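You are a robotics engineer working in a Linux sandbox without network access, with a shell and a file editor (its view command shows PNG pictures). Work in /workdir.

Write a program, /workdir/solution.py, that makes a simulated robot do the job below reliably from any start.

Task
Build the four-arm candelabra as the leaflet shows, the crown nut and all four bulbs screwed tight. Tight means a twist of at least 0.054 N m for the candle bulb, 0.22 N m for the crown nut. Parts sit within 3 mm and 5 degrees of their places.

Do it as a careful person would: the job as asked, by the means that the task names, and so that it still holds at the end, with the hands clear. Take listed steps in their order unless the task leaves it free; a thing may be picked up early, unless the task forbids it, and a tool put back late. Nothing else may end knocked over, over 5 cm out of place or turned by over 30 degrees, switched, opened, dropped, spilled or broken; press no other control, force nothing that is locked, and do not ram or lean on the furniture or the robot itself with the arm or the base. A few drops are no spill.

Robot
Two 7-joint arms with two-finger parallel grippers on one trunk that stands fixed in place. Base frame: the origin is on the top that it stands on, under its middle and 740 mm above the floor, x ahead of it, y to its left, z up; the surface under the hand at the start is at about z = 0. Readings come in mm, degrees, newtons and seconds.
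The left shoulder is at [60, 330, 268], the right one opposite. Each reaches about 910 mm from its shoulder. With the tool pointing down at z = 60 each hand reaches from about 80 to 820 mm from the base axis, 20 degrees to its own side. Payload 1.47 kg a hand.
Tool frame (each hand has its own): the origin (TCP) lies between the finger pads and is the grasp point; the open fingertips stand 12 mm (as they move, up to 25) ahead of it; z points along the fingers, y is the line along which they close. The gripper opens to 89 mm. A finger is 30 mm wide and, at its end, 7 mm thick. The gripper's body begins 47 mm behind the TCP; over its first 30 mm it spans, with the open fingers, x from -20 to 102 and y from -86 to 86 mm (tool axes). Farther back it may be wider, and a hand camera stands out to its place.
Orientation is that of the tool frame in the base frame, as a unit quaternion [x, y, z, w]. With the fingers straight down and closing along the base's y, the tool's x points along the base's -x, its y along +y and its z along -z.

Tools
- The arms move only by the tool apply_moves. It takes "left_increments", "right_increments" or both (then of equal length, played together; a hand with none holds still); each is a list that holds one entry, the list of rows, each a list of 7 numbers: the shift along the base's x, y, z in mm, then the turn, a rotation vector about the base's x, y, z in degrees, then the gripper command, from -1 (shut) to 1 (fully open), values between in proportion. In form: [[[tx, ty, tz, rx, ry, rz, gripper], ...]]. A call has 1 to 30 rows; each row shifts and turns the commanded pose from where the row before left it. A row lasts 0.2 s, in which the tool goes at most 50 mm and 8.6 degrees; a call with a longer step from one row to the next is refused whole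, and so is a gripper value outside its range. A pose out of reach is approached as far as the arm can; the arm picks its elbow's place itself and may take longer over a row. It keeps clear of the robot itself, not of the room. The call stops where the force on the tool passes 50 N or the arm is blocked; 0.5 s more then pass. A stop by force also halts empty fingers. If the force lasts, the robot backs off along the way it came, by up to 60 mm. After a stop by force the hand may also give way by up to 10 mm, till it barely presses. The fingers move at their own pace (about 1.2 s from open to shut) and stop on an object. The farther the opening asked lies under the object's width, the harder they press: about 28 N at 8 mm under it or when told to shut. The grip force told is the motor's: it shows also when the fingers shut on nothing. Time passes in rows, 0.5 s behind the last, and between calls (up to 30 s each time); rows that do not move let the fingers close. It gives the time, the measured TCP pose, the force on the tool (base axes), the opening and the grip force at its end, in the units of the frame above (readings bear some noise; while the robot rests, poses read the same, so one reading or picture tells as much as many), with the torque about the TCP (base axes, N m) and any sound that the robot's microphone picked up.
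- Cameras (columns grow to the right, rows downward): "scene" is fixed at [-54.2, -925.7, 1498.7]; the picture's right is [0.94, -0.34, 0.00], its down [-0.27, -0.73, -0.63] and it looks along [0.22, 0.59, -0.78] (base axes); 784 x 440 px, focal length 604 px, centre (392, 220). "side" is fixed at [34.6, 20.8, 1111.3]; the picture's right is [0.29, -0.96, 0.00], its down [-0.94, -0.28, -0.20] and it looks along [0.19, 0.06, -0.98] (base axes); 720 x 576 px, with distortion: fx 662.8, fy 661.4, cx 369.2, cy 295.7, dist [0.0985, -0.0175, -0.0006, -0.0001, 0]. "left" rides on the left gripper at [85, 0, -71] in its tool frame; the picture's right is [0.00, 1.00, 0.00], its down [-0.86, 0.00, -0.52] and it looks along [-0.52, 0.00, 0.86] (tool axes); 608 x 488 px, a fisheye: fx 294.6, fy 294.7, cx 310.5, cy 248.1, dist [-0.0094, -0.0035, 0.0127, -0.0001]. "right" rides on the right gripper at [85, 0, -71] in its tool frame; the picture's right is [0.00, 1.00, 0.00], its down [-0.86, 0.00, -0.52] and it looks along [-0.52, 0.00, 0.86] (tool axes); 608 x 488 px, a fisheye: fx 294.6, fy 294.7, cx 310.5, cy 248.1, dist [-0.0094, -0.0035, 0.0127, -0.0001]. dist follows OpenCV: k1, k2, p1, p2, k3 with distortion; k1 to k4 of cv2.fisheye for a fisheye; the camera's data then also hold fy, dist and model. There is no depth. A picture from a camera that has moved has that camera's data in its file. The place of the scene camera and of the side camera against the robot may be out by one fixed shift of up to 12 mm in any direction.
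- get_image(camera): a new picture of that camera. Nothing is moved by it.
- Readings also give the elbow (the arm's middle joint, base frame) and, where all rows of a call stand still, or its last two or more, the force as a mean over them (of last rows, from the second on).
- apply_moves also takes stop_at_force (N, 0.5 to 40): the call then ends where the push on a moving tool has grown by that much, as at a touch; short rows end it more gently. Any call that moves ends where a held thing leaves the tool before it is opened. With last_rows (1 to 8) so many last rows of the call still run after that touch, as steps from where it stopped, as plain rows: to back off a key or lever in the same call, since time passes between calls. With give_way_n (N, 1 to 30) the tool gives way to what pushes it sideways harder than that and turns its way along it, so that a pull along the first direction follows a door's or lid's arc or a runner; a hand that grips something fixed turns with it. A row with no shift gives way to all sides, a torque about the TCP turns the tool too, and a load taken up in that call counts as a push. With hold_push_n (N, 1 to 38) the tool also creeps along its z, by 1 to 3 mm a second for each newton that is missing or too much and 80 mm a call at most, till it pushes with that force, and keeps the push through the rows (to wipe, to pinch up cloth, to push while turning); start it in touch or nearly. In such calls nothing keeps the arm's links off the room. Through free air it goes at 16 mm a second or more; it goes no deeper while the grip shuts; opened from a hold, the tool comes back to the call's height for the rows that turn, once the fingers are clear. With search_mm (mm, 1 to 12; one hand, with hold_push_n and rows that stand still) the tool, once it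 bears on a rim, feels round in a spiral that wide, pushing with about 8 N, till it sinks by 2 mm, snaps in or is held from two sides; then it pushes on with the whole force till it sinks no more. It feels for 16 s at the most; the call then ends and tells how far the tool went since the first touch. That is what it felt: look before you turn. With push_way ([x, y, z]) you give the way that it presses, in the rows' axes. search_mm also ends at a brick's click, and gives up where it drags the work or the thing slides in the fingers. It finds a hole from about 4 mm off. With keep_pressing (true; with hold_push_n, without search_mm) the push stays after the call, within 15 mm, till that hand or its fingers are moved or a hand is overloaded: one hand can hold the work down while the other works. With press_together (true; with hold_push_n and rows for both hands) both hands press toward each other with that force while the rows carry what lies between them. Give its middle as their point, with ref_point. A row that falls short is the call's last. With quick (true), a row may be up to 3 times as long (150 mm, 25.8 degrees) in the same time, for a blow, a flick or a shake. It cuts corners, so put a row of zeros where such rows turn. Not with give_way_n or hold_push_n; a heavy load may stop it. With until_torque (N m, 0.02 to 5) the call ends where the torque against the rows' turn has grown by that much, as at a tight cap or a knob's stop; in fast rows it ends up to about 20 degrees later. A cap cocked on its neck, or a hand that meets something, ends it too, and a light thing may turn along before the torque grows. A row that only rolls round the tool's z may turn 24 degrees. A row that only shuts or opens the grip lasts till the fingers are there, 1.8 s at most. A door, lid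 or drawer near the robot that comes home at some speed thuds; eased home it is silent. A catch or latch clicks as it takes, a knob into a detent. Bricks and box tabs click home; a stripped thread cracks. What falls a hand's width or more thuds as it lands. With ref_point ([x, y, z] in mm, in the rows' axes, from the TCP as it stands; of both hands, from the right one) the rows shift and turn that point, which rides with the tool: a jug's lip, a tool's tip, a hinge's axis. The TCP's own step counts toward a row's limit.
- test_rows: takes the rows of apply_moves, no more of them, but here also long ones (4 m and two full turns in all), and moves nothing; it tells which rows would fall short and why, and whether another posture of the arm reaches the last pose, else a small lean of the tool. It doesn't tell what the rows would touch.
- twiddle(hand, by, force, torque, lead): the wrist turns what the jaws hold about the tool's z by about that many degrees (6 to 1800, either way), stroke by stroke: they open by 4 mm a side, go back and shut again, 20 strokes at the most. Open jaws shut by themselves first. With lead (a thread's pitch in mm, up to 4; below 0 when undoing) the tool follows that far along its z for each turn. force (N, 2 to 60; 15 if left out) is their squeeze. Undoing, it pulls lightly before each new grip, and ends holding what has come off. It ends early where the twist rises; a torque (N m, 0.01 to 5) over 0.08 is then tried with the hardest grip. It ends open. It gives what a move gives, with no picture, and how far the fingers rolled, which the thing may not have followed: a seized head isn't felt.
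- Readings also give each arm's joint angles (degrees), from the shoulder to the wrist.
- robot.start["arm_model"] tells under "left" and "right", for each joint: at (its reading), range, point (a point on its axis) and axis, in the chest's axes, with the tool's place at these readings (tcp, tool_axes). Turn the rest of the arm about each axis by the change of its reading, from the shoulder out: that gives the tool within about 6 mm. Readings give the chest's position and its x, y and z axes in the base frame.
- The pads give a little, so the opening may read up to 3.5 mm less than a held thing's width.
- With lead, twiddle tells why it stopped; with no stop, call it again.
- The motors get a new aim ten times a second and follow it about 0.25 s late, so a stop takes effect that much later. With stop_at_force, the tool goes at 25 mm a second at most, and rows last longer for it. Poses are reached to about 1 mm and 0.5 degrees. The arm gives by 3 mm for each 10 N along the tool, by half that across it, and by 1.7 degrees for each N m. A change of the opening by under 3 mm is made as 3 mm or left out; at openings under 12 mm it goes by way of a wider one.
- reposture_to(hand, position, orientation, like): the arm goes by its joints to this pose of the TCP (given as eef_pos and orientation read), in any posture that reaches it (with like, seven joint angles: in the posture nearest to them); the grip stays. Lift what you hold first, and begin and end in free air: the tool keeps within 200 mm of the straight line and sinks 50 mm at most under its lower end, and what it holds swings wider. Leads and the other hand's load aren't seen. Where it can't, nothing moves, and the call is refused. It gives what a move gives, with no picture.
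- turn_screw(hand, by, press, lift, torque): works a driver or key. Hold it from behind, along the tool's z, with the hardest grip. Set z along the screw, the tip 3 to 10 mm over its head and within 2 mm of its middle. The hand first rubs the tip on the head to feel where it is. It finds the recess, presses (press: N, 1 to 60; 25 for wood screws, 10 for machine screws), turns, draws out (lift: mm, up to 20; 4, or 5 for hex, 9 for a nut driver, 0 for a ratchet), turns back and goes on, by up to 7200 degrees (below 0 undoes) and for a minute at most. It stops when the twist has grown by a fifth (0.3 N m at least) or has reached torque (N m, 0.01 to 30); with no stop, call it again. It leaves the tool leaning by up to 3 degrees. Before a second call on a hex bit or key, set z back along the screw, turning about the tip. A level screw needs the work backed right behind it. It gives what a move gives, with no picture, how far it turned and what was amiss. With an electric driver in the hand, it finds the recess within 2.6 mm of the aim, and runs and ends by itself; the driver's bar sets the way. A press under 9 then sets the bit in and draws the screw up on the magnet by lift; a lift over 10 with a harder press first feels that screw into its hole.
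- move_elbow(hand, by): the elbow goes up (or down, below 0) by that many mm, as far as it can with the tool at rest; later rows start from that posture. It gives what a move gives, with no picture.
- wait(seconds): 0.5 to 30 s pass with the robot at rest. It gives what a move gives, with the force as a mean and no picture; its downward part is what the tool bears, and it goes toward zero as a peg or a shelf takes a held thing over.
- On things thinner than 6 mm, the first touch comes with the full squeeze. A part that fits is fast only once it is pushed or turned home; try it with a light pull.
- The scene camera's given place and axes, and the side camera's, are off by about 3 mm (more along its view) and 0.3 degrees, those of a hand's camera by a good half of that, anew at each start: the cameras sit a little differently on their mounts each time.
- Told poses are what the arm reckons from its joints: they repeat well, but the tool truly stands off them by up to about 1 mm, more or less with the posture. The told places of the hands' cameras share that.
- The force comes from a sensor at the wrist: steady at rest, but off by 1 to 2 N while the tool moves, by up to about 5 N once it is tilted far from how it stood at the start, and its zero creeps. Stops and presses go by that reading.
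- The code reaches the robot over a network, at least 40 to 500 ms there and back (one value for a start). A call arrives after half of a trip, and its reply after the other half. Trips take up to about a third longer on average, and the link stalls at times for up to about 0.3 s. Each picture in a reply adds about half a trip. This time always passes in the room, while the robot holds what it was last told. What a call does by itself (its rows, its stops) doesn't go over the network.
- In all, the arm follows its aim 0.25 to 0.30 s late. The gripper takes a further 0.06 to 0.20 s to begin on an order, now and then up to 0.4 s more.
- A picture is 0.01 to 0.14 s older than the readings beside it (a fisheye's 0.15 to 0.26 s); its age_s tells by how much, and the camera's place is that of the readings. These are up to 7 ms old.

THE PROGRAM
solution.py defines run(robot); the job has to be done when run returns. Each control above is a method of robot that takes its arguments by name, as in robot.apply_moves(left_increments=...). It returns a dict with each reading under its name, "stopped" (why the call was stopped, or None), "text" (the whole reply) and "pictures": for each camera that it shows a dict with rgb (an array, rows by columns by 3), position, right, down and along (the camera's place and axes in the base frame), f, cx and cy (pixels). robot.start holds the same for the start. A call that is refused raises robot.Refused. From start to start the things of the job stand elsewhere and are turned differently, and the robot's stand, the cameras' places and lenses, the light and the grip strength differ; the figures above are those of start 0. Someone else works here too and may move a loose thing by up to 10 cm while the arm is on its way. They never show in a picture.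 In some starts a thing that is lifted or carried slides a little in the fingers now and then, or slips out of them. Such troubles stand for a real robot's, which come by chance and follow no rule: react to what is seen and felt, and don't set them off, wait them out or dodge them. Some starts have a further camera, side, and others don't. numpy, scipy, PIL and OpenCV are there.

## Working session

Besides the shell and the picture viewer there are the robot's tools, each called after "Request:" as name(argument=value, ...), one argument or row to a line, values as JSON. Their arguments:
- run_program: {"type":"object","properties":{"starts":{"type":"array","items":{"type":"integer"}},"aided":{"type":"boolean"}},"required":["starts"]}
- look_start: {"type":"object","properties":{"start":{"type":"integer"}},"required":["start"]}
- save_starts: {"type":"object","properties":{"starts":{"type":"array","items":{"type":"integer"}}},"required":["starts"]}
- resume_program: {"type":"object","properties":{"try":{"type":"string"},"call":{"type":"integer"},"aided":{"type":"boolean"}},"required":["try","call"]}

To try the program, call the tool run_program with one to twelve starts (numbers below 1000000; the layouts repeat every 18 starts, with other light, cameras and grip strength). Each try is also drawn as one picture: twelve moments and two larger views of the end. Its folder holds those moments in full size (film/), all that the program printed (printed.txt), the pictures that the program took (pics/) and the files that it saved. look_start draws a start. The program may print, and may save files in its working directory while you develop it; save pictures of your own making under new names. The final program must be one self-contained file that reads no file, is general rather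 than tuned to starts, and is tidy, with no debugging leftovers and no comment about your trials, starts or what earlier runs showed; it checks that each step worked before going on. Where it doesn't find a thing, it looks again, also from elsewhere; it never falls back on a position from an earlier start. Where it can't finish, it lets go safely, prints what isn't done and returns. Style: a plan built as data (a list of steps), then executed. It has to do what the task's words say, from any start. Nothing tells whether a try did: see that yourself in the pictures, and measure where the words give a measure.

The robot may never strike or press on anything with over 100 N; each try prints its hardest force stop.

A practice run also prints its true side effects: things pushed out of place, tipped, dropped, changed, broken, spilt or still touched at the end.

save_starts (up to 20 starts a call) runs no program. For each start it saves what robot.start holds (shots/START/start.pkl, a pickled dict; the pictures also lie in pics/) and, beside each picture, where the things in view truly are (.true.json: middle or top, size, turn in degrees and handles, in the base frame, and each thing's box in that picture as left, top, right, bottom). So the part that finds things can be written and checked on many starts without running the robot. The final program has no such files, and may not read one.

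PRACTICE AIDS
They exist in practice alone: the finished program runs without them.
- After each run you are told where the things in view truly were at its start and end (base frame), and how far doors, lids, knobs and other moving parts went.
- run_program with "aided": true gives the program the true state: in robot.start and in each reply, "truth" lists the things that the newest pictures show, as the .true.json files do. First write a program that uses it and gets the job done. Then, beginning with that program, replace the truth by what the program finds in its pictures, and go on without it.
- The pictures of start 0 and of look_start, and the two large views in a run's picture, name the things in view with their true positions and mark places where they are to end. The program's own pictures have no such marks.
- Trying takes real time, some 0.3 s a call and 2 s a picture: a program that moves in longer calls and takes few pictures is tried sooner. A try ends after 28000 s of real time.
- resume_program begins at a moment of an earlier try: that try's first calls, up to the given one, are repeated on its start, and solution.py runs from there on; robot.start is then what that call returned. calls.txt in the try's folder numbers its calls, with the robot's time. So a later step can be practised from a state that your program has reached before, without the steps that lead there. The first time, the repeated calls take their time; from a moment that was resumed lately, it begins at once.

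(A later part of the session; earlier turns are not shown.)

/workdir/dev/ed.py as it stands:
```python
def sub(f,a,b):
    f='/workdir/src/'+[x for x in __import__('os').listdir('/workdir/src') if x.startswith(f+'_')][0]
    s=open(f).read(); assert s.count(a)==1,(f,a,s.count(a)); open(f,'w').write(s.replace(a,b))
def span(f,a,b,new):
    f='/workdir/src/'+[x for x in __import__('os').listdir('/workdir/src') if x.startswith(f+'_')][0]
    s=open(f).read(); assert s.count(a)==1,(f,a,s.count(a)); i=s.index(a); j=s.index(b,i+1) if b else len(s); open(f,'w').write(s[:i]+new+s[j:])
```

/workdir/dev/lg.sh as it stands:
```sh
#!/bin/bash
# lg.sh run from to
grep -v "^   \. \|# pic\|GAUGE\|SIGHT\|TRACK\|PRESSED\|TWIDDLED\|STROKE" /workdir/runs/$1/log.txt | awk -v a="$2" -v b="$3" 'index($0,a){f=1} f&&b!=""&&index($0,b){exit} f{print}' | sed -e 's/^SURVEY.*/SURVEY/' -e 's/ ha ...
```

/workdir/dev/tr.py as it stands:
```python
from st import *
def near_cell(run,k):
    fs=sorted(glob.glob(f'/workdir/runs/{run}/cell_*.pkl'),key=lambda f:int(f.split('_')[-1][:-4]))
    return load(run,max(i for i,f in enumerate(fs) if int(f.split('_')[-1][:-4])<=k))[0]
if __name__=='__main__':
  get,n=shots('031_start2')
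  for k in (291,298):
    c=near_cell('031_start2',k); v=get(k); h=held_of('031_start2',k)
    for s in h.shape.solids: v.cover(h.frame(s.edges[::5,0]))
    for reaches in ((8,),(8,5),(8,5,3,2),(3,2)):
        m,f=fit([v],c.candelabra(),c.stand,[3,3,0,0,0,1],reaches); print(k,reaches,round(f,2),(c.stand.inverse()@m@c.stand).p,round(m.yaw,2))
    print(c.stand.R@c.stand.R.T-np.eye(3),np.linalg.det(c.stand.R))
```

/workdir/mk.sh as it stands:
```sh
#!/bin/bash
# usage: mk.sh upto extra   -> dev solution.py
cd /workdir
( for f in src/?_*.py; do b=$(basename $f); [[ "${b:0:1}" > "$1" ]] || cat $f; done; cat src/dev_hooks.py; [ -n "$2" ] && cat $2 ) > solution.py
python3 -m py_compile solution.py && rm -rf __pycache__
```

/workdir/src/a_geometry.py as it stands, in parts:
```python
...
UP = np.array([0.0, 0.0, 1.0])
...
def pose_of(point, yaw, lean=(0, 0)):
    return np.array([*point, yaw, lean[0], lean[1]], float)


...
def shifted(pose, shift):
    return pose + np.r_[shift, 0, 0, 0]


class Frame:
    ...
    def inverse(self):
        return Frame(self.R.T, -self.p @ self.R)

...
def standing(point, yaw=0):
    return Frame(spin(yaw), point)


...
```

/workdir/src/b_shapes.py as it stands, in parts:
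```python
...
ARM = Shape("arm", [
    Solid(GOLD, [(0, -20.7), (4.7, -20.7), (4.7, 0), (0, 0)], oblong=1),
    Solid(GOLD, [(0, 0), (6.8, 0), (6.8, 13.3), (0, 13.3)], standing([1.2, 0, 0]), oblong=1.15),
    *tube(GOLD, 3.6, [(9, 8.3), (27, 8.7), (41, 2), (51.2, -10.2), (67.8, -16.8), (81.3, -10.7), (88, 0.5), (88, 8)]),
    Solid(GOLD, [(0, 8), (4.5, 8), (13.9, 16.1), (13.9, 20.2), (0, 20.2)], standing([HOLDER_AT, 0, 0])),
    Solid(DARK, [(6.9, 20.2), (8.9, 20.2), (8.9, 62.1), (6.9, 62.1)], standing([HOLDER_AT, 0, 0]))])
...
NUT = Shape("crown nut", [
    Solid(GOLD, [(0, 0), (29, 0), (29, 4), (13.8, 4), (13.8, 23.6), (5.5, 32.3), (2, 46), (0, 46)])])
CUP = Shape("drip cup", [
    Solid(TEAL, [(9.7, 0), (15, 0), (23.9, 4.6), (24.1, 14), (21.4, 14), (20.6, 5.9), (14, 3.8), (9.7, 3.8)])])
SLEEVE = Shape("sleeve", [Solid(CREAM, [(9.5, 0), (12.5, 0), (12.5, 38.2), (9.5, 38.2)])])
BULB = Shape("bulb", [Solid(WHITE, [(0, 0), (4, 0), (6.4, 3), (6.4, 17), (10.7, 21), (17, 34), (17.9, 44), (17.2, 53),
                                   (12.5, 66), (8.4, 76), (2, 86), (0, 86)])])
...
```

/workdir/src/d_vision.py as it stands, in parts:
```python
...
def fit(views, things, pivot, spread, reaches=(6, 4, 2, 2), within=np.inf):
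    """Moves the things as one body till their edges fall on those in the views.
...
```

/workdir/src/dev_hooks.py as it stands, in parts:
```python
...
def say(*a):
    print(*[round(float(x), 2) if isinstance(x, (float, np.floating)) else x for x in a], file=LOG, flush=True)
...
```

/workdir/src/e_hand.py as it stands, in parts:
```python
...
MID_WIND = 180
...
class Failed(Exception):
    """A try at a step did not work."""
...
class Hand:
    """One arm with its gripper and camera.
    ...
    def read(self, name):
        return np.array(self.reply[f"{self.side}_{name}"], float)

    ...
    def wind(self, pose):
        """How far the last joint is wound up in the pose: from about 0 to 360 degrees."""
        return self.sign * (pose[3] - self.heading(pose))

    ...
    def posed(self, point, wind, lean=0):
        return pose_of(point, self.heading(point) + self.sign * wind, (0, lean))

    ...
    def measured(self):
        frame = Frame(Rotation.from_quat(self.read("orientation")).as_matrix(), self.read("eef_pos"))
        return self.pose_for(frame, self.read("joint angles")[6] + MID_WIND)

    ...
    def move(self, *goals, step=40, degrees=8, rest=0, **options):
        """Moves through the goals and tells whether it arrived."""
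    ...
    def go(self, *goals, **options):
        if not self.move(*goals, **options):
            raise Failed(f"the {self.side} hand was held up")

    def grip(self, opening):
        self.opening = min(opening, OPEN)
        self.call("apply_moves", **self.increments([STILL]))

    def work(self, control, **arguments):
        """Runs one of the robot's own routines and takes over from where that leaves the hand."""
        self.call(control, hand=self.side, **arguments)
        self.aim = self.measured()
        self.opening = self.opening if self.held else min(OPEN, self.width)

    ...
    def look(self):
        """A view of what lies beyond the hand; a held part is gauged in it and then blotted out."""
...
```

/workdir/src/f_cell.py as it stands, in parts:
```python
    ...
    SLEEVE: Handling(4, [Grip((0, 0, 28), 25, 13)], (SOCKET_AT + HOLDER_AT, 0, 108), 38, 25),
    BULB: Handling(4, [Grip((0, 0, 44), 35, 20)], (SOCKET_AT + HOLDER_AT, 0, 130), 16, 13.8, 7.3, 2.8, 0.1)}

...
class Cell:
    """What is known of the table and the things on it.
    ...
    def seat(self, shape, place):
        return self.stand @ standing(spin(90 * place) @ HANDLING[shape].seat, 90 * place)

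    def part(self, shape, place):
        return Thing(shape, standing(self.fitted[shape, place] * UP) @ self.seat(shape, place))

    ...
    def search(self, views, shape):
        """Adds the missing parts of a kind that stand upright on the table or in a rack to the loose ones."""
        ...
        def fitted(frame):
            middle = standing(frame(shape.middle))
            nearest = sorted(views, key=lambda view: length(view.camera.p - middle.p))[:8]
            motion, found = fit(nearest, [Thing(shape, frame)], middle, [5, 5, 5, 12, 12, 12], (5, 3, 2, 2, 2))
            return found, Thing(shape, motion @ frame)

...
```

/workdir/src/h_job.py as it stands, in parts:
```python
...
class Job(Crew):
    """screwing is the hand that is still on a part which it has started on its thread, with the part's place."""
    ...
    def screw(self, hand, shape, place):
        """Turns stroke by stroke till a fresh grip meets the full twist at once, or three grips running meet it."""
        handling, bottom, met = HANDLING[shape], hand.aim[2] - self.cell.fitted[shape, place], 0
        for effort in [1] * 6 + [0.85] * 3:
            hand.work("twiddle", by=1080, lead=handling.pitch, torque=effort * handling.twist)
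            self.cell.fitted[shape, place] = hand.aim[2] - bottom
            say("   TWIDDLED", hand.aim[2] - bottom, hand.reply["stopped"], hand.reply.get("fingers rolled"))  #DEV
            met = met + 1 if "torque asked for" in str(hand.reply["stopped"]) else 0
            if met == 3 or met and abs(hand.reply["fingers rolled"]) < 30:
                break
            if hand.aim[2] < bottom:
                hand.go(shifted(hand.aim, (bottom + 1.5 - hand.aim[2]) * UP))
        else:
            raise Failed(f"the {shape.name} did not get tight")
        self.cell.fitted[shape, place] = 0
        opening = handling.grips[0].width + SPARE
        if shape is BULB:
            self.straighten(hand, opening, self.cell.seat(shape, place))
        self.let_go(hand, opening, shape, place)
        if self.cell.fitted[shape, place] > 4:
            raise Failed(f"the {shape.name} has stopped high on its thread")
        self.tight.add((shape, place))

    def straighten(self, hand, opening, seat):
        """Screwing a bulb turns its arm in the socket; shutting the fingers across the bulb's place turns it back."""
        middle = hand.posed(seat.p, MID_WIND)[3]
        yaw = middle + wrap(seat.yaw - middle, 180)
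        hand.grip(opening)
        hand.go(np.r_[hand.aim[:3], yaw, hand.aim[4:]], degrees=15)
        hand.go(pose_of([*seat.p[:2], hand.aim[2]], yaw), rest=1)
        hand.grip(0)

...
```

```bash
cd /workdir; cat > dev/w1.py <<'E'
import re,glob,sys,numpy as np
np.set_printoptions(suppress=True,precision=1,linewidth=200)
def parse(l):
    m=re.match(r'\s+\. (\S+) (\w) (\w+) \[([^]]*)\] F \[([^]]*)\] Mz (\S+) w (\S+)',l)
    if m: return dict(t=float(m[1]),side=m[2],c=m[3],p=np.array(m[4].split(),float),F=np.array(m[5].split(),float),w=float(m[7]))
rows=[]
for pat in sys.argv[1:]:
  for f in sorted(glob.glob(f'/workdir/runs/{pat}/log.txt')):
    L=open(f).read().split('\n')
    for i,l in enumerate(L):
        if l.startswith('STEP screw bulb') and l.endswith(' 0'):
            j=i+1; calls=[]
            while j<len(L) and 'STAYED' not in L[j]:
                c=parse(L[j]); c and calls.append(c); j+=1
            if j>=len(L) or 'bulb' not in L[j]: continue
            res=np.array(re.search(r'\[([^]]*)\]',L[j])[1].split(),float)
            k=[n for n,c in enumerate(calls) if c['c']=='twidd'][-1]
            pre,cl=calls[k+3],calls[k+4]
            sight=[x for x in L[:i] if 'SIGHT' in x][-1]
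            s=np.array(re.search(r'\[([^]]*)\]',sight)[1].split(),float)
            a=np.radians(pre['p'][3]); t=np.array([-np.sin(a),np.cos(a),0]); r=np.array([np.cos(a),np.sin(a),0])
            Ft=(cl['F']-pre['F'])@t; d=(cl['p'][:3]-pre['p'][:3])@t; tw=(calls[k]['p'][:3]-pre['p'][:3])
            sg=np.sign(d*res[1]) or 1
            rows.append((res[1],f.split('/')[-2],l[11:17],pre['side'],round(sg*Ft,1),round(sg*d,1),'sight',round(sg*s@t,1),'twiddle end',round(sg*tw@t,1),round(tw@r,1)))
for r in sorted(rows): print(*r)
E
python3 dev/w1.py '032_*' '033_*' | awk 'NR<=26 || NR%6==0'
```

```text
-2.8 032_start3601 bulb 1 r -6.8 -2.4 sight 0.2 twiddle end -1.0 -1.1
-2.7 032_start3600 bulb 1 r -6.5 -2.3 sight 0.3 twiddle end -0.9 -0.7
-2.7 033_start3615 bulb 1 r -5.9 -2.1 sight 0.0 twiddle end 0.0 0.0
-2.6 033_start7207 bulb 1 r -6.2 -2.7 sight -0.0 twiddle end 0.5 -1.3
-2.4 032_start3605 bulb 3 r -5.5 -1.8 sight 0.4 twiddle end -0.5 -1.0
-2.2 032_start3604 bulb 1 r -6.3 -2.0 sight -0.1 twiddle end -0.1 -0.8
-1.9 032_start3603 bulb 2 r -5.4 -2.0 sight 0.2 twiddle end -0.5 -1.2
-1.8 032_start3603 bulb 1 r -2.9 -1.8 sight 0.1 twiddle end -1.9 -0.5
-1.7 032_start3605 bulb 1 r -2.6 -1.4 sight -0.0 twiddle end -1.5 -1.6
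-1.6 032_start3600 bulb 2 r -2.7 -1.3 sight 0.3 twiddle end -0.2 0.7
-1.6 033_start7205 bulb 4 r -3.7 -1.9 sight 0.1 twiddle end 0.1 -0.8
-1.6 033_start7207 bulb 4 r -2.4 -1.4 sight 0.1 twiddle end -1.3 -1.7
-1.5 032_start3609 bulb 4 r -2.9 -1.7 sight 0.0 twiddle end -2.1 0.0
-1.5 033_start3610 bulb 2 r -2.5 -0.9 sight 0.2 twiddle end -1.7 0.8
-1.5 033_start3611 bulb 4 r -2.6 -1.2 sight 0.1 twiddle end -0.4 0.1
-1.5 033_start3612 bulb 4 r -4.0 -1.6 sight 0.2 twiddle end -1.2 -0.1
-1.5 033_start7205 bulb 2 r -3.7 -1.0 sight 0.3 twiddle end -2.4 0.6
-1.4 033_start3615 bulb 2 r -2.9 -1.2 sight 0.2 twiddle end -0.7 1.4
-1.3 032_start3603 bulb 4 r -1.7 -0.8 sight 0.0 twiddle end -1.9 0.2
-1.3 032_start3607 bulb 4 r -1.7 -0.1 sight -0.3 twiddle end -1.3 -0.1
-1.2 033_start3615 bulb 4 l -1.8 -0.3 sight 0.7 twiddle end -1.0 -0.0
-1.1 032_start3601 bulb 2 r -2.9 -1.2 sight 0.2 twiddle end -0.2 -0.4
-1.1 033_start3617 bulb 2 r -3.0 -1.2 sight 0.3 twiddle end -0.8 0.9
-1.0 032_start3606 bulb 1 r -0.4 -0.7 sight 0.1 twiddle end -0.7 -0.6
-1.0 033_start3612 bulb 2 r -3.2 -1.1 sight 0.1 twiddle end -1.3 0.9
-1.0 033_start3612 bulb 3 r -0.4 -0.7 sight -0.0 twiddle end -1.9 -0.5
-0.8 032_start3605 bulb 2 r -0.2 -0.2 sight 0.2 twiddle end -0.7 0.6
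-0.7 032_start3602 bulb 1 r -1.7 -1.0 sight -0.2 twiddle end -2.0 -1.2
-0.6 033_start3610 bulb 4 r -1.0 -0.5 sight 0.6 twiddle end -0.2 1.1
-0.5 033_start3617 bulb 3 r -1.3 -0.1 sight -0.0 twiddle end -0.0 0.2
-0.4 033_start7200 bulb 1 r -0.4 -0.2 sight 0.1 twiddle end -2.0 -0.9
-0.3 032_start3606 bulb 4 r 0.1 -0.3 sight -0.0 twiddle end -0.5 -1.5
-0.3 033_start3616 bulb 3 r -2.3 -0.4 sight 0.0 twiddle end -2.9 -1.3
-0.1 032_start3608 bulb 1 r -1.7 -0.7 sight 0.2 twiddle end -1.9 -2.3
0.0 033_start7200 bulb 2 r 0.2 -0.1 sight -0.1 twiddle end -0.9 1.0
1.3 032_start3602 bulb 2 r 2.6 0.5 sight 0.7 twiddle end 1.1 -1.4
```

View /workdir/start0/pics/000_scene.png

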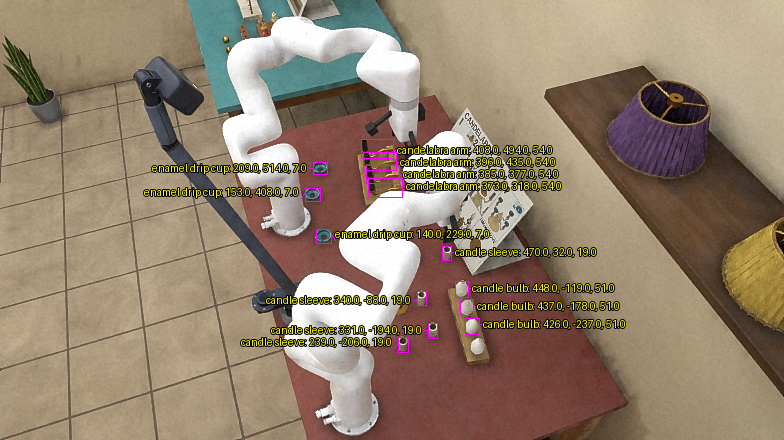

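```bash
cd /workdir; grep -h "twidd" runs/033_start3615/log.txt | head -3 | sed -e 's/ j \[[^]]*\]//' | cut -c1-330; cat dev/tw.py | head -40; grep -l "twiddle" dev/*.py
```

```text
   . 601.0 r twidd [ 363.1  102.6  132.6 -285.5   -0.4    0.8] F [-0.4  0.   0.3] Mz 0.01 w 41.6 {'by': 1080, 'lead': 1.25, 'torque': 0.32} {'fingers rolled': 910.0, 'strokes': 6}
   . 663.1 r twidd [ 363.4  102.5  129.8 -285.8    0.7    0.8] F [-0.3 -0.1  0.3] Mz 0.0 w 41.6 {'by': 1080, 'lead': 1.25, 'torque': 0.32} {'fingers rolled': 900.0, 'strokes': 6}
   . 688.3 r twidd [ 364.4  102.5  129.2 -177.9   -0.2   -0.6] F [-0.2 -0.2  0.3] Mz 0.0 w 41.6 {'by': 1080, 'lead': 1.25, 'torque': 0.32} {'stopped': 'the twist at the wrist rose to the torque asked for', 'fingers rolled': 123.0, 'strokes': 3}
from tr import *
import re
def rounds(run,after,n):
    L=open(f'/workdir/runs/{run}/log.txt').read(); i=L.index(after); out=[]
    for part in L[i:].split('\nSURVEY')[:n]:
        a=part.split('TRACK')[0]; a=a[a.rfind('FAILED'):] if 'FAILED' in a else a
        out.append([int(x) for x in re.findall(r'# pic (\d+)',a)])
    return out
def tr2(self,views,shape,nearness,thr):
        spots, allowed = self.spots(7)
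        voxels = spots[:, :, None] + np.arange(6, 200, 7)[:, None] * UP
        allowed &= self.on_table(spots, 50) & (spots[..., 0] > 60)
        allowed &= cKDTree(ROBOT).query(spots, distance_upper_bound=70)[0] > 63
        x, y, _ = np.moveaxis(self.furniture[LEAFLET].frame.inverse()(spots), -1, 0)
        allowed &= (x < 0) | (abs(y) > 250)
        there = allowed[..., None] & ((voxels[..., 2] < 60) | (length(spots - self.stand.p) < 150)[..., None])
        there[there] = share(views, voxels[there], shape.colour, 0, nearness) > thr
        patches = ndimage.label(ndimage.binary_dilation(there))[0][there]
        sizes = np.bincount(patches,minlength=1)
        return [(int(sizes[k]),*voxels[there][patches == k].mean(0).round().astype(int).tolist()) for k in np.argsort(-sizes)[:4] if sizes[k] > 3]
CS=(('031_start5','arm could not be brought',ARM,(433,635)),('031_start4','bulb could not be brought',BULB,(166,-588)),('031_start1','sleeve could not be brought',SLEEVE,(153,-632)),('031_start3','sleeve could not be brought',SLEEVE,None))
if __name__=='__main__':
 for run,after,shape,true in CS:
    get,n=shots(run); R=rounds(run,after,3); c=near_cell(run,R[0][0]); c.loose=[t for t in c.loose if t.shape is not shape]; print(run,true,c.ends,c.near,c.far)
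    for ks in R:
        V=[get(k).without(c.things()) for k in ks]
        for nearness,thr in ((0,.6),(4,.6)): print('  ',len(ks),nearness,tr2(c,V,shape,nearness,thr))
dev/exp13.py
dev/exp9.py
dev/w1.py
```

```bash
cd /workdir; cat dev/exp13.py | head -50; grep -n "twiddle" runs/033_start3615/calls.txt | head -8; awk '$0 ~ /126[0-9]\./' runs/033_start3615/calls.txt | cut -c1-160; head -3 runs/033_start3615/calls.txt | cut -c1-200
```

```text
def run(robot):
    L,R=Hand(robot,'left'),Hand(robot,'right')
    try:
        body(robot,L,R)
    finally:
        pickle.dump(PICS,open('pics.pkl','wb'))
def pose(y,l): return spin(y)@turn([0,-l,0])@DOWN
CREAM=np.array([.3,.7,.65])
def holder(H,X,yaw,up):
    V=[]
    H.go(X+[0,0,up+90]+85*way(yaw),yaw,0)
    H.go(X+[0,0,up+25]+85*way(yaw),yaw,0,rest=2); V.append(H.look())
    H.go(X+[0,0,up+25]+35*way(yaw),rest=2); V.append(H.look())
    x=circ(V,[*X,9],DARK); say('holder outer',x)
    y=circ(V,[*X,7.2],DARK); say('holder inner',y)
    return x[:3]
def body(robot,L,R):
    HX=[np.array([361.5,-28.8,146]),np.array([228,45,146])]
    for k,(C,y) in enumerate((((331,-194),-60),((239,-206),-100))):
        C=np.array([*C,0.]); R.grip(46)
        R.go(C+[0,0,260],y,0)
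        R.go(C+[0,0,120]+70*way(y),rest=2); V=[R.look()]
        R.go(C+[0,0,100],rest=2); V.append(R.look())
        x=circ(V,[*C[:2],38,9.5],DARK); say('sleeve',x); C[:2]=x[:2]
        R.go(C+[0,0,42],step=15,rest=1); R.look(); R.grip(0); R.show('grip'); R.look()
        R.go(C+[0,0,240],rest=2); R.show('lift'); R.look()
        y2=(-72,-30)[k]
        X=holder(R,HX[k],y2,42); HX[k][:2]=X[:2]; T=HX[k]+[0,0,42]
        R.go(T+[0,0,30],rest=2); v=R.look()
        x=circ([v],[*X[:2],T[2]+30-4,9.5],DARK); say('held',x-[*v.p,0])
        R.go(T+[0,0,5],rest=2); R.look(); R.show('over'); say('T',T)
        R.go(T+[0,0,-48],step=1.5,stop_at_force=2); R.show('touch'); R.look()
        if R.p[2]>T[2]-30:
            R.play([np.zeros(6)]*3,hold_push_n=4,search_mm=2); R.show('search'); R.look()
        R.grip(40); R.show('open'); R.go(R.p+[0,0,110],rest=2); R.look()
    for k,C in enumerate(((437,-178),(426,-237))):
        C=np.array([*C,0.]); R.grip(55); y=-101
        R.go(R.p*[1,1,0]+[0,0,300]); R.go(C+[0,0,300],y,0)
        R.go(C+[0,0,160]+85*way(y),rest=2); R.look()
        R.go(C+[0,0,150],rest=2); R.look()
        C[0]+=1
        R.go(C+[0,0,66],step=10,rest=1); R.look(); R.grip(0); R.show('grip'); R.look()
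        R.go(C+[0,0,100],step=5,rest=2); R.show('lift'); R.look()
        R.go(C+[0,0,300],rest=2); R.show('lift'); R.look()
        y2=(40,70)[k]
        R.go(HX[k]+[0,0,160],y2)
        holder(R,HX[k],y2,58); T=HX[k]+[0,0,58]
        R.go(T+[0,0,30],rest=2); v=R.look()
        R.go(T+[0,0,5],rest=2); R.look(); R.show('over'); say('T',T)
        R.go(T+[0,0,-30],step=1,stop_at_force=2); R.show('touch'); R.look()
393:393 601.0 s twiddle
394:394 663.1 s twiddle
395:395 688.3 s twiddle
396:396 700.8 s twiddle
723:723 1337.3 s twiddle
724:724 1350.1 s twiddle
761:761 1483.2 s twiddle
762:762 1496.1 s twiddle
722 1263.8 s apply_moves
1 1.3 s wait
2 2.6 s wait
3 3.6 s apply_moves
```

```bash
cd /workdir; cat > dev/exp17.py <<'E'
def world(stand):
    c = Cell.__new__(Cell); c.furniture, c.loose, c.stand, c.doubts = {}, [], stand, []
    c.fitted = {(s, k): 0 for s in (ARM, CUP, SLEEVE) for k in range(4)}; c.fitted[NUT, 0] = 0; c.fitted[BULB, 3] = 0
    return c
def where(R, c, tag):
    at = R.aim.copy(); R.grip(55); R.go(shifted(at, 60 * UP), rest=2)
    v = R.look(); out = []
    for k in range(4):
        things = [c.part(s, k) for s in (ARM, CUP, SLEEVE, BULB) if (s, k) in c.fitted]
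        m, f = fit([v], things, c.seat(CUP, k), [3, 3, 0, 0, 0, 0])
        out.append((c.seat(CUP, k).inverse()(m(c.seat(CUP, k).p))[:2], round(float(f), 2)))
    print(tag, *out)
    t = R.robot.get_image(camera='right').get('truth')
    t and print('   truth', [(x['name'][-5:], x['centre'][:2], x['yaw']) for x in t if 'stand' in x['name'] or 'bulb' in x['name'] and x['centre'][2] > 100 or 'arm' in x['name']])
    R.go(at, step=15, rest=1)
def state(R, c, tag):
    s = c.seat(BULB, 3)
    print(tag, s.inverse()(R.measured()[:3]), 'F', R.read('wrist_force') @ s.R, 'Mz', R.read('moment')[2], 'yaw', round(R.measured()[3], 1), 'w', R.width, R.reply['stopped'], R.reply.get('fingers rolled'), R.reply.get('strokes'))
def run(robot):
    R = Hand(robot, 'right'); R.mount[:] = [-1.3, -0.1, 1.7, 0.1, -0.1, 0.1]
    c = world(standing([363.2, 102.6, -0.7], 29.93)); seat = c.seat(BULB, 3)
    body(R, c, seat)
E
cat > /tmp/a.py <<'E'
def body(R, c, seat):
    R.work('twiddle', by=600, lead=2.8, torque=0.1); state(R, c, 'tw600')
    where(R, c, 'after 600')
    R.work('twiddle', by=600, lead=2.8, torque=0.1); state(R, c, 'tw')
    where(R, c, 'after first stop')
    R.work('twiddle', by=600, lead=2.8, torque=0.1); state(R, c, 'tw')
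    where(R, c, 'after second stop')
    R.go(np.r_[R.aim[:3], -60.07, 0, 0], degrees=15); z = R.aim[2]
    for over in (0, 1, 2, 3, 4):
        R.go(pose_of([*seat.p[:2], z], -60.07), rest=1); R.grip(0); state(R, c, 'shut')
        R.move(pose_of([*seat(np.array([0, over, 0.]))[:2], z], -60.07), step=0.5, rest=3); state(R, c, f'over {over}')
        R.aim = pose_of([*seat.p[:2], z], -60.07) + (R.aim - pose_of([*seat.p[:2], z], -60.07))
        where(R, c, f'after over {over}')
E
cat dev/exp17.py /tmp/a.py > /tmp/x.py; ./mk.sh z /tmp/x.py
```

```text
(no output)
```

Request:
resume_program(
  try="033_start3615",
  call=722,
  aided=true,
)

```text
start 3615: the program ran to its end; ended at 1436 s after 60 calls; force stops 0; side effects: none; picture: runs/034_start3615/film.png
truly, at the start (base frame, mm): candelabra stand middle [363.0, 103.0, 55.0], turned -60.0 degrees; candelabra arm middle [398.0, 431.0, 54.0], turned 172.0 degrees; enamel drip cup middle [172.0, 453.0, 7.0], turned -121.0 degrees; candle sleeve middle [264.0, -113.0, 19.0], turned -64.0 degrees; candelabra arm middle [389.0, 372.0, 54.0], turned 172.0 degrees; enamel drip cup middle [248.0, 443.0, 7.0], turned -89.0 degrees; candle sleeve middle [337.0, -134.0, 19.0], turned -103.0 degrees; candelabra arm middle [380.0, 312.0, 54.0], turned 172.0 degrees; enamel drip cup middle [202.0, 345.0, 7.0], turned -107.0 degrees; candle sleeve middle [226.0, -255.0, 19.0], turned -123.0 degrees; candelabra arm middle [372.0, 253.0, 54.0], turned 172.0 degrees; enamel drip cup middle [128.0, 165.0, 7.0], turned -116.0 degrees; candle sleeve middle [304.0, -301.0, 19.0], turned -103.0 degrees; candle bulb middle [457.0, -60.0, 51.0], turned 78.0 degrees; candle bulb middle [445.0, -118.0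, 51.0], turned 78.0 degrees; candle bulb middle [432.0, -177.0, 51.0], turned 78.0 degrees
truly, at the end (base frame, mm): candelabra stand middle [364.0, 102.0, 55.0], turned -59.0 degrees; candelabra arm middle [399.0, 43.0, 104.0], turned -60.0 degrees; enamel drip cup middle [271.0, 46.0, 111.0], turned -135.0 degrees; candle sleeve middle [419.0, 8.0, 127.0], turned -62.0 degrees; candelabra arm middle [305.0, 66.0, 104.0], turned -149.0 degrees; enamel drip cup middle [457.0, 158.0, 111.0], turned 141.0 degrees; candle sleeve middle [457.0, 158.0, 127.0], turned -11.0 degrees; candelabra arm middle [423.0, 137.0, 104.0], turned 31.0 degrees; enamel drip cup middle [419.0, 8.0, 111.0], turned 73.0 degrees; candle sleeve middle [308.0, 196.0, 127.0], turned -122.0 degrees; candelabra arm middle [329.0, 161.0, 104.0], turned 121.0 degrees; enamel drip cup middle [308.0, 195.0, 111.0], turned -99.0 degrees; candle sleeve middle [271.0, 46.0, 127.0], turned 34.0 degrees; candle bulb middle [419.0, 8.0, 173.0], turned -25.0 degrees; candle bulb middle [445.0, -118.0, 51.0], turned 78.0 degrees; candle bulb middle [432.0, -177.0, 51.0], turned 78.0 degrees
[414.0, 6.0], -26.0)]
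shut [-0.7 -3.1 58.6] F [ 0.4 -7.1  3.9] Mz 0.1 yaw -60.1 w 34.9 None None None
over 0 [-0.7 -2.8 58.6] F [ 0.3 -6.5  3.8] Mz 0.11 yaw -60.1 w 34.9 None None None
after over 0 (array([-0.3, -0.3]), 0.82) (array([-0.3, -0.4]), 0.2) (array([0.4, 0.1]), 0.78) (array([ 0.4, -3.2]), 0.77)
   truth [('stand', [363.0, 102.0], -60.0), ('a arm', [396.0, 42.0], -62.0), ('a arm', [304.0, 68.0], -150.0), ('a arm', [423.0, 137.0], 30.0), ('a arm', [329.0, 162.0], 120.0), (' bulb', [415.0, 6.0], -27.0)]
shut [ 0.4 -2.2 58.5] F [ 1.6 -7.8  4.6] Mz 0.05 yaw -59.9 w 34.9 None None None
over 1 [ 0.4 -2.  58.5] F [ 1.7 -7.3  4.4] Mz 0.11 yaw -59.8 w 34.9 None None None
after over 1 (array([-0.3,  0. ]), 0.81) (array([-0.5, -1. ]), 0.3) (array([0.3, 0.4]), 0.78) (array([ 0.5, -2.3]), 0.78)
   truth [('stand', [363.0, 102.0], -60.0), ('a arm', [397.0, 42.0], -61.0), ('a arm', [304.0, 68.0], -150.0), ('a arm', [423.0, 137.0], 30.0), ('a arm', [329.0, 162.0], 120.0), (' bulb', [416.0, 7.0], -26.0)]
shut [-0.1 -1.7 58.1] F [ 1.3 -6.5  3.3] Mz 0.06 yaw -60.3 w 34.9 None None None
over 2 [ 0.5 -0.4 57.9] F [ 1.4 -7.5  3.4] Mz 0.09 yaw -59.9 w 34.9 None None None
after over 2 (array([-0.2,  0.4]), 0.78) (array([-0.7, -0.8]), 0.31) (array([0.3, 1.6]), 0.78) (array([ 0.9, -1. ]), 0.81)
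   truth [('stand', [364.0, 102.0], -60.0), ('a arm', [398.0, 42.0], -61.0), ('a arm', [305.0, 67.0], -150.0), ('a arm', [423.0, 137.0], 30.0), ('a arm', [329.0, 161.0], 120.0), (' bulb', [417.0, 7.0], -26.0)]
shut [ 0.4 -0.4 57.9] F [ 0.5 -3.6  2.1] Mz 0.01 yaw -60.3 w 34.9 None None None
over 3 [ 0.2  0.3 58.2] F [ 1.3 -8.   3.6] Mz 0.1 yaw -60.0 w 34.9 None None None
after over 3 (array([-0.1,  0.5]), 0.8) (array([-0.8, -0.8]), 0.25) (array([0.2, 2.1]), 0.79) (array([ 1.1, -0.4]), 0.79)
   truth [('stand', [364.0, 102.0], -59.0), ('a arm', [398.0, 43.0], -60.0), ('a arm', [305.0, 67.0], -149.0), ('a arm', [423.0, 137.0], 31.0), ('a arm', [329.0, 161.0], 121.0), (' bulb', [418.0, 7.0], -25.0)]
shut [-0.1  0.1 58.2] F [ 1.  -2.9  1.7] Mz 0.03 yaw -59.9 w 34.9 None None None
over 4 [ 0.4  1.6 58.2] F [ 1.3 -7.6  3. ] Mz 0.11 yaw -59.7 w 34.9 None None None
after over 4 (array([0. , 0.8]), 0.76) (array([-1.3, -0.8]), 0.29) (array([-0. ,  3.4]), 0.79) (array([1.6, 1. ]), 0.82)
   truth [('stand', [364.0, 102.0], -59.0), ('a arm', [399.0, 43.0], -60.0), ('a arm', [305.0, 66.0], -149.0), ('a arm', [423.0, 137.0], 31.0), ('a arm', [329.0, 161.0], 121.0), (' bulb', [419.0, 8.0], -25.0)]
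```

```bash
cd /workdir; head -12 runs/034_start3615/printed.txt | cut -c1-260
```

```text
tw600 [ 0.6  0.1 59.6] F [ 0.2 -0.1  0.7] Mz 0.02 yaw -167.7 w 50.9 None 600.0 5
after 600 (array([-0.4, -0.3]), 0.84) (array([ 1.2, -0.1]), 0.73) (array([ 0.6, -0.3]), 0.58) (array([-0.3, -1.4]), 0.76)
   truth [('stand', [363.0, 102.0], -60.0), ('a arm', [397.0, 43.0], -60.0), ('a arm', [304.0, 68.0], -150.0), ('a arm', [423.0, 136.0], 30.0), ('a arm', [329.0, 162.0], 120.0), (' bulb', [417.0, 8.0], 165.0)]
tw [ 0.  -0.7 58.3] F [ 0.1 -0.2  0.5] Mz 0.01 yaw -133.6 w 51.2 the twist at the wrist rose to the torque asked for 184.0 4
after first stop (array([-0.6, -0.4]), 0.77) (array([0.4, 0. ]), 0.72) (array([ 1. , -0.6]), 0.72) (array([ 0.2, -2.8]), 0.7)
   truth [('stand', [363.0, 102.0], -60.0), ('a arm', [396.0, 42.0], -62.0), ('a arm', [304.0, 68.0], -150.0), ('a arm', [423.0, 136.0], 30.0), ('a arm', [329.0, 162.0], 120.0), (' bulb', [415.0, 7.0], -28.0)]
tw [-0.  -0.9 58. ] F [ 0.1 -0.3  0.7] Mz 0.01 yaw -136.4 w 51.2 the twist at the wrist rose to the torque asked for 1.0 2
after second stop (array([-0.7, -0.1]), 0.8) (array([0.7, 0.1]), 0.72) (array([ 1.2, -0.9]), 0.71) (array([-0.1, -4.2]), 0.71)
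   truth [('stand', [363.0, 102.0], -60.0), ('a arm', [396.0, 42.0], -62.0), ('a arm', [304.0, 68.0], -150.0), ('a arm', [423.0, 136.0], 30.0), ('a arm', [329.0, 162.0], 120.0), (' bulb', [414.0, 6.0], -26.0)]
shut [-0.7 -3.1 58.6] F [ 0.4 -7.1  3.9] Mz 0.1 yaw -60.1 w 34.9 None None None
over 0 [-0.7 -2.8 58.6] F [ 0.3 -6.5  3.8] Mz 0.11 yaw -60.1 w 34.9 None None None
after over 0 (array([-0.3, -0.3]), 0.82) (array([-0.3, -0.4]), 0.2) (array([0.4, 0.1]), 0.78) (array([ 0.4, -3.2]), 0.77)
```

```bash
cd /workdir; sed -i "s/    t and print('   truth'.*/    t and print('   truth', [(x['name'][-5:], *x['centre'][:2], x['yaw']) for x in t if x['centre'][2] > 100 and x['centre'][1] < 55 and x['centre'][0] > 380 and ('bulb' in x['name'] or 'arm' in x['name'])])/; s/    print(tag, \*out)/    print(tag, out[3])/" dev/exp17.py
cat > /tmp/a.py <<'E'
def creep(R, c, upto, step=1.0):
    R.grip(0); m0 = R.read('moment')[2]; y0 = R.measured()[3]; log = []
    for i in range(60):
        R.move(R.aim - [0, 0, 0, step, 0, 0], rest=2)
        log.append(f"{y0 - R.measured()[3]:.1f}:{R.read('moment')[2] - m0:.2f}")
        if abs(R.read('moment')[2] - m0) > upto: break
    print('creep', m0, *log)
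def body(R, c, seat):
    R.work('twiddle', by=600, lead=2.8, torque=0.1); state(R, c, 'tw600')
    where(R, c, 'after 600')
    R.work('twiddle', by=600, lead=2.8, torque=0.07); state(R, c, 'tw')
    where(R, c, 'after first stop')
    R.work('twiddle', by=600, lead=2.8, torque=0.07); state(R, c, 'tw')
    where(R, c, 'after second stop')
    creep(R, c, 0.12); state(R, c, 'crept'); where(R, c, 'after creep .12')
    creep(R, c, 0.3); state(R, c, 'crept'); where(R, c, 'after creep .3')
E
cat dev/exp17.py /tmp/a.py > /tmp/x.py; ./mk.sh z /tmp/x.py
```

```text
(no output)
```

Request:
resume_program(
  try="033_start3615",
  call=722,
  aided=true,
)

```text
start 3615: the program ran to its end; ended at 1403 s after 40 calls; force stops 0; side effects: none; picture: runs/035_start3615/film.png
truly, at the start (base frame, mm): candelabra stand middle [363.0, 103.0, 55.0], turned -60.0 degrees; candelabra arm middle [398.0, 431.0, 54.0], turned 172.0 degrees; enamel drip cup middle [172.0, 453.0, 7.0], turned -121.0 degrees; candle sleeve middle [264.0, -113.0, 19.0], turned -64.0 degrees; candelabra arm middle [389.0, 372.0, 54.0], turned 172.0 degrees; enamel drip cup middle [248.0, 443.0, 7.0], turned -89.0 degrees; candle sleeve middle [337.0, -134.0, 19.0], turned -103.0 degrees; candelabra arm middle [380.0, 312.0, 54.0], turned 172.0 degrees; enamel drip cup middle [202.0, 345.0, 7.0], turned -107.0 degrees; candle sleeve middle [226.0, -255.0, 19.0], turned -123.0 degrees; candelabra arm middle [372.0, 253.0, 54.0], turned 172.0 degrees; enamel drip cup middle [128.0, 165.0, 7.0], turned -116.0 degrees; candle sleeve middle [304.0, -301.0, 19.0], turned -103.0 degrees; candle bulb middle [457.0, -60.0, 51.0], turned 78.0 degrees; candle bulb middle [445.0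, -118.0, 51.0], turned 78.0 degrees; candle bulb middle [432.0, -177.0, 51.0], turned 78.0 degrees
truly, at the end (base frame, mm): candelabra stand middle [363.0, 102.0, 55.0], turned -60.0 degrees; candelabra arm middle [397.0, 43.0, 104.0], turned -61.0 degrees; enamel drip cup middle [269.0, 48.0, 111.0], turned -136.0 degrees; candle sleeve middle [416.0, 7.0, 127.0], turned -64.0 degrees; candelabra arm middle [304.0, 68.0, 104.0], turned -150.0 degrees; enamel drip cup middle [458.0, 156.0, 111.0], turned 140.0 degrees; candle sleeve middle [458.0, 156.0, 127.0], turned -12.0 degrees; candelabra arm middle [423.0, 136.0, 104.0], turned 30.0 degrees; enamel drip cup middle [416.0, 7.0, 111.0], turned 72.0 degrees; candle sleeve middle [309.0, 197.0, 127.0], turned -123.0 degrees; candelabra arm middle [329.0, 162.0, 104.0], turned 120.0 degrees; enamel drip cup middle [309.0, 197.0, 111.0], turned -100.0 degrees; candle sleeve middle [269.0, 48.0, 127.0], turned 32.0 degrees; candle bulb middle [416.0, 7.0, 173.0], turned -28.0 degrees; candle bulb middle [445.0, -118.0, 51.0], turned 78.0 degrees; candle bulb middle [432.0, -177.0, 51.0], turned 78.0 degrees
tw600 [ 0.6  0.1 59.6] F [ 0.2 -0.1  0.7] Mz 0.02 yaw -167.7 w 50.9 None 600.0 5
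after 600 (array([-0.3, -1.4]), 0.76)
   truth [('a arm', 397.0, 43.0, -60.0), (' bulb', 417.0, 8.0, 165.0)]
tw [ 0.1 -0.1 58.4] F [ 0.2 -0.1  0.5] Mz 0.01 yaw -115.0 w 50.9 the twist at the wrist rose to the torque asked for 173.0 4
after first stop (array([ 0.2, -1.7]), 0.79)
   truth [('a arm', 397.0, 43.0, -61.0), (' bulb', 417.0, 7.0, -18.0)]
tw [ 0.4 -0.1 58.3] F [ 0.  -0.4  0.7] Mz 0.02 yaw -116.7 w 50.9 the twist at the wrist rose to the torque asked for 1.0 2
after second stop (array([ 0.3, -1.5]), 0.79)
   truth [('a arm', 397.0, 43.0, -61.0), (' bulb', 417.0, 7.0, -21.0)]
creep 0.03 0.8:0.08 1.8:0.07 2.9:0.07 4.0:0.07 4.9:0.05 5.9:0.08 6.9:0.06 7.4:0.42
crept [ 0.2 -0.1 58.5] F [ 0.8 -0.4  0.8] Mz 0.45 yaw -124.1 w 34.9 None None None
after creep .12 (array([ 0.5, -1.6]), 0.81)
   truth [('a arm', 397.0, 43.0, -61.0), (' bulb', 416.0, 7.0, -28.0)]
creep 0.04 0.3:0.44
crept [ 0.1 -0.1 58.5] F [ 0.6 -0.4  0.7] Mz 0.48 yaw -124.7 w 34.6 None None None
after creep .3 (array([ 0.4, -1.9]), 0.76)
   truth [('a arm', 397.0, 43.0, -61.0), (' bulb', 416.0, 7.0, -28.0)]
```

```bash
cd /workdir/dev; python3 - <<'E'
from ed import *
span('h','    def straighten(self','    # steps','''    def firm_up(self, hand, opening):
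        """Turns a bulb slowly onto its stop; a hard stroke against that would turn its arm in the socket."""
        hand.grip(opening)
        hand.go(np.r_[hand.posed(hand.aim[:3], MID_WIND)[:4], hand.aim[4:]], degrees=15, rest=1)
        hand.grip(0)
        hand.move(hand.aim - [0, 0, 0, 60, 0, 0], degrees=0.5, until_torque=0.12)
        say("   FIRMED", hand.wind(hand.aim) - MID_WIND, hand.read("moment")[2], hand.reply["stopped"])  #DEV
        if "torque" not in str(hand.reply["stopped"]):
            raise Failed("the bulb did not get tight")

''')
sub('h','self.straighten(hand, opening, self.cell.seat(shape, place))','self.firm_up(hand, opening)')
sub('f','7.3, 2.8, 0.1)','7.3, 2.8, 0.07)')
E
cd ..; sed -n '/def screw/,/# steps/p' src/h_job.py
cat > /tmp/a.py <<'E'
def body(R, c, seat):
    job = Job.__new__(Job); job.cell, job.tight = c, set(); c.fitted[BULB, 3] = 6.7
    job.screw(R, BULB, 3)
    R.go(shifted(R.aim, -60 * UP), step=15)
    where(R, c, 'after')
E
cat dev/exp17.py /tmp/a.py > /tmp/x.py; ./mk.sh z /tmp/x.py
```

```text
    def screw(self, hand, shape, place):
        """Turns stroke by stroke till a fresh grip meets the full twist at once, or three grips running meet it."""
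        handling, bottom, met = HANDLING[shape], hand.aim[2] - self.cell.fitted[shape, place], 0
        for effort in [1] * 6 + [0.85] * 3:
            hand.work("twiddle", by=1080, lead=handling.pitch, torque=effort * handling.twist)
            self.cell.fitted[shape, place] = hand.aim[2] - bottom
            say("   TWIDDLED", hand.aim[2] - bottom, hand.reply["stopped"], hand.reply.get("fingers rolled"))  #DEV
            met = met + 1 if "torque asked for" in str(hand.reply["stopped"]) else 0
            if met == 3 or met and abs(hand.reply["fingers rolled"]) < 30:
                break
            if hand.aim[2] < bottom:
                hand.go(shifted(hand.aim, (bottom + 1.5 - hand.aim[2]) * UP))
        else:
            raise Failed(f"the {shape.name} did not get tight")
        self.cell.fitted[shape, place] = 0
        opening = handling.grips[0].width + SPARE
        if shape is BULB:
            self.firm_up(hand, opening)
        self.let_go(hand, opening, shape, place)
        if self.cell.fitted[shape, place] > 4:
            raise Failed(f"the {shape.name} has stopped high on its thread")
        self.tight.add((shape, place))

    def firm_up(self, hand, opening):
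        """Turns a bulb slowly onto its stop; a hard stroke against that would turn its arm in the socket."""
        hand.grip(opening)
        hand.go(np.r_[hand.posed(hand.aim[:3], MID_WIND)[:4], hand.aim[4:]], degrees=15, rest=1)
        hand.grip(0)
        hand.move(hand.aim - [0, 0, 0, 60, 0, 0], degrees=0.5, until_torque=0.12)
        say("   FIRMED", hand.wind(hand.aim) - MID_WIND, hand.read("moment")[2], hand.reply["stopped"])  #DEV
        if "torque" not in str(hand.reply["stopped"]):
            raise Failed("the bulb did not get tight")

    # steps
```

Request:
resume_program(
  try="033_start3615",
  call=722,
  aided=true,
)

```text
start 3615: the program ran to its end; ended at 1371 s after 17 calls; force stops 0; side effects: none; picture: runs/036_start3615/film.png
truly, at the start (base frame, mm): candelabra stand middle [363.0, 103.0, 55.0], turned -60.0 degrees; candelabra arm middle [398.0, 431.0, 54.0], turned 172.0 degrees; enamel drip cup middle [172.0, 453.0, 7.0], turned -121.0 degrees; candle sleeve middle [264.0, -113.0, 19.0], turned -64.0 degrees; candelabra arm middle [389.0, 372.0, 54.0], turned 172.0 degrees; enamel drip cup middle [248.0, 443.0, 7.0], turned -89.0 degrees; candle sleeve middle [337.0, -134.0, 19.0], turned -103.0 degrees; candelabra arm middle [380.0, 312.0, 54.0], turned 172.0 degrees; enamel drip cup middle [202.0, 345.0, 7.0], turned -107.0 degrees; candle sleeve middle [226.0, -255.0, 19.0], turned -123.0 degrees; candelabra arm middle [372.0, 253.0, 54.0], turned 172.0 degrees; enamel drip cup middle [128.0, 165.0, 7.0], turned -116.0 degrees; candle sleeve middle [304.0, -301.0, 19.0], turned -103.0 degrees; candle bulb middle [457.0, -60.0, 51.0], turned 78.0 degrees; candle bulb middle [445.0, -118.0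, 51.0], turned 78.0 degrees; candle bulb middle [432.0, -177.0, 51.0], turned 78.0 degrees
truly, at the end (base frame, mm): candelabra stand middle [363.0, 102.0, 55.0], turned -60.0 degrees; candelabra arm middle [397.0, 43.0, 104.0], turned -61.0 degrees; enamel drip cup middle [269.0, 48.0, 111.0], turned -136.0 degrees; candle sleeve middle [416.0, 7.0, 127.0], turned -64.0 degrees; candelabra arm middle [304.0, 68.0, 104.0], turned -150.0 degrees; enamel drip cup middle [458.0, 156.0, 111.0], turned 140.0 degrees; candle sleeve middle [458.0, 156.0, 127.0], turned -12.0 degrees; candelabra arm middle [423.0, 136.0, 104.0], turned 30.0 degrees; enamel drip cup middle [416.0, 7.0, 111.0], turned 72.0 degrees; candle sleeve middle [309.0, 197.0, 127.0], turned -123.0 degrees; candelabra arm middle [329.0, 162.0, 104.0], turned 120.0 degrees; enamel drip cup middle [309.0, 197.0, 111.0], turned -100.0 degrees; candle sleeve middle [269.0, 48.0, 127.0], turned 33.0 degrees; candle bulb middle [416.0, 7.0, 173.0], turned -28.0 degrees; candle bulb middle [445.0, -118.0, 51.0], turned 78.0 degrees; candle bulb middle [432.0, -177.0, 51.0], turned 78.0 degrees
after (array([ 0.1, -1.4]), 0.8)
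   truth [('a arm', 397.0, 43.0, -61.0), (' bulb', 416.0, 7.0, -28.0)]
```

```bash
cd /workdir; sed -e 's/ j \[[^]]*\]//' runs/036_start3615/log.txt | cut -c1-300 | head -16; echo; dev/lg.sh 033_start7205 "STEP set on drip cup 3" "STEP set on sleeve 1" 170
```

```text
   . 1265.1 r wait [ 417.6    7.4  193.7 -287.2    0.8   -0. ] F [ 0.3 -0.1  3.1] Mz 0.01 w 34.6 {'seconds': 0.5} 
   . 1337.8 r twidd [ 417.5    7.9  187.6 -120.7   -1.    -0.4] F [-0.1 -0.1  0.5] Mz 0.01 w 50.9 {'by': 1080, 'lead': 2.8, 'torque': 0.07} {'stopped': 'the twist at the wrist rose to the torque asked for', 'fingers rolled': 773.0, 'strokes': 7}
   TWIDDLED 0.6 the twist at the wrist rose to the torque asked for 773.0
   . 1350.2 r twidd [ 417.5    8.   187.6 -122.4   -1.    -0.4] F [-0.1 -0.3  0.5] Mz 0.01 w 50.9 {'by': 1080, 'lead': 2.8, 'torque': 0.07} {'stopped': 'the twist at the wrist rose to the torque asked for', 'fingers rolled': 2.0, 'strokes': 2}
   TWIDDLED 0.6 the twist at the wrist rose to the torque asked for 2.0
   . 1351.7 r apply [ 417.5    8.   187.6 -122.4   -1.    -0.4] F [-0.1 -0.1  0.4] Mz 0.01 w 54.7  
   . 1353.0 r apply [ 417.6    7.9  187.4 -136.4   -1.    -0.4] F [-0.1 -0.3  0.6] Mz 0.02 w 54.7  
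   . 1354.6 r apply [ 417.6    7.8  187.6 -136.3   -1.    -0.4] F [ 0.1 -0.7  1.1] Mz 0.02 w 34.9  
   . 1358.3 r apply [ 417.6    7.7  187.5 -139.8   -1.1   -0.4] F [-0.1 -0.2  0.7] Mz 0.04 w 34.9 {'until_torque': 0.12} {'stopped': 'stopped in row 9 (right hand): the torque grew by the amount asked; the commanded pose is now the measured one'}
   FIRMED 3.13 0.04 stopped in row 9 (right hand): the torque grew by the amount asked; the commanded pose is now the measured one
   . 1359.7 r apply [ 417.6    7.6  187.5 -139.8   -1.1   -0.4] F [-0.1 -0.1  0.5] Mz 0.01 w 54.7  
   . 1361.1 r apply [ 418.5    7.7  207.9 -139.8   -1.1   -0.3] F [-0.2 -0.2  0.5] Mz 0.02 w 55.0  
   . 1362.7 r apply [ 418.8    7.   247.7 -139.7   -1.1   -0.3] F [-0.1 -0.2  0.6] Mz 0.01 w 55.0  
   # pic 0
   STAYED bulb 0.83 0.66 [ 0.3 -1.2  0.6]
   . 1364.8 r apply [ 418.6    7.   186.6 -139.8   -1.1   -0.4] F [-0.2 -0.2  0.4] Mz 0.01 w 55.0  

STEP set on drip cup 3 0
TAKE drip cup left [177.6 432.4   7. ] [177.9 432.7  28.8 225.   -0.  -15. ] 30.13 
   MEASURE 0.84 [177.6 432.7   0. ] [0.  0.  0.1]
   MEASURE 0.86 [177.4 432.3   0. ] [0.  0.  0.2]
SET drip cup 1 [363.4 102.9 132.1  75.2   0.1 -15.1] 1.51
FAILED set on drip cup 3 the drip cup slipped out of the fingers
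SURVEY
STEP set on drip cup 3 1
TAKE drip cup left [175.3 279.    7. ] [176.2 278.5  30.1 150.    0.  -25. ] 32.1 
   MEASURE 0.86 [175.9 278.5   0. ] [ 0.  0. -0.]
   MEASURE 0.81 [176.  278.6   0. ] [ 0.   0.  -1.5]
SET drip cup 1 [364.3 102.5 133.8 120.7  -0.2 -25.1] 2.51
   TOUCH [ 0.1 -0.5  0.3]
   STAYED drip cup 0.7 0.64 [ 0.9  0.6 -0.3]
STEP set on drip cup 4 0
TAKE drip cup left [321.6 414.2   7. ] [321.2 414.3  28.8 164.9  -0.   15. ] 34.0 
   MEASURE 0.61 [321.6 413.7   0. ] [ 0.   0.  -0.2]
   MEASURE 0.38 [320.9 413.6   0. ] [ 0.   0.  -0.2]
   ASIDE 115 0.23 [ 2.9  0.  12.7] [  0.  -47.2  -0. ]
FAILED set on drip cup 4 the drip cup was not made out between the fingers
SURVEY
STEP set on drip cup 4 1
   ASIDE 123 0.27 [ 3.  -0.  12.8] [ -0.  -46.3  -0. ]
FAILED set on drip cup 4 the drip cup was not made out between the fingers
SURVEY
STEP set on drip cup 4 2
   ASIDE 131 0.23 [ 2.6  0.  13.7] [  0.  -44.3   0. ]
FAILED set on drip cup 4 the drip cup was not made out between the fingers
   ASIDE 133 0.24 [ 3.8  0.  13.4] [  0.  -47.9  -0. ]
SURVEY
STEP set on drip cup 4 3
TAKE drip cup left [239.8 501.5   7. ] [239.8 501.5  25.4 359.9   0.    0. ] 26.67 
   MEASURE 0.8 [239.3 501.    0. ] [ 0.   0.  -0.1]
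   MEASURE 0.87 [239.6 500.9   0. ] [ 0.   0.  -1.2]
SET drip cup 2 [215.   62.4 128.6 150.5   0.6   0.5] 0.08
   TOUCH [ 0.1 -0.5  0.7]
   STAYED drip cup 0.71 0.5 [ 0.9 -0.1 -0.1]
```

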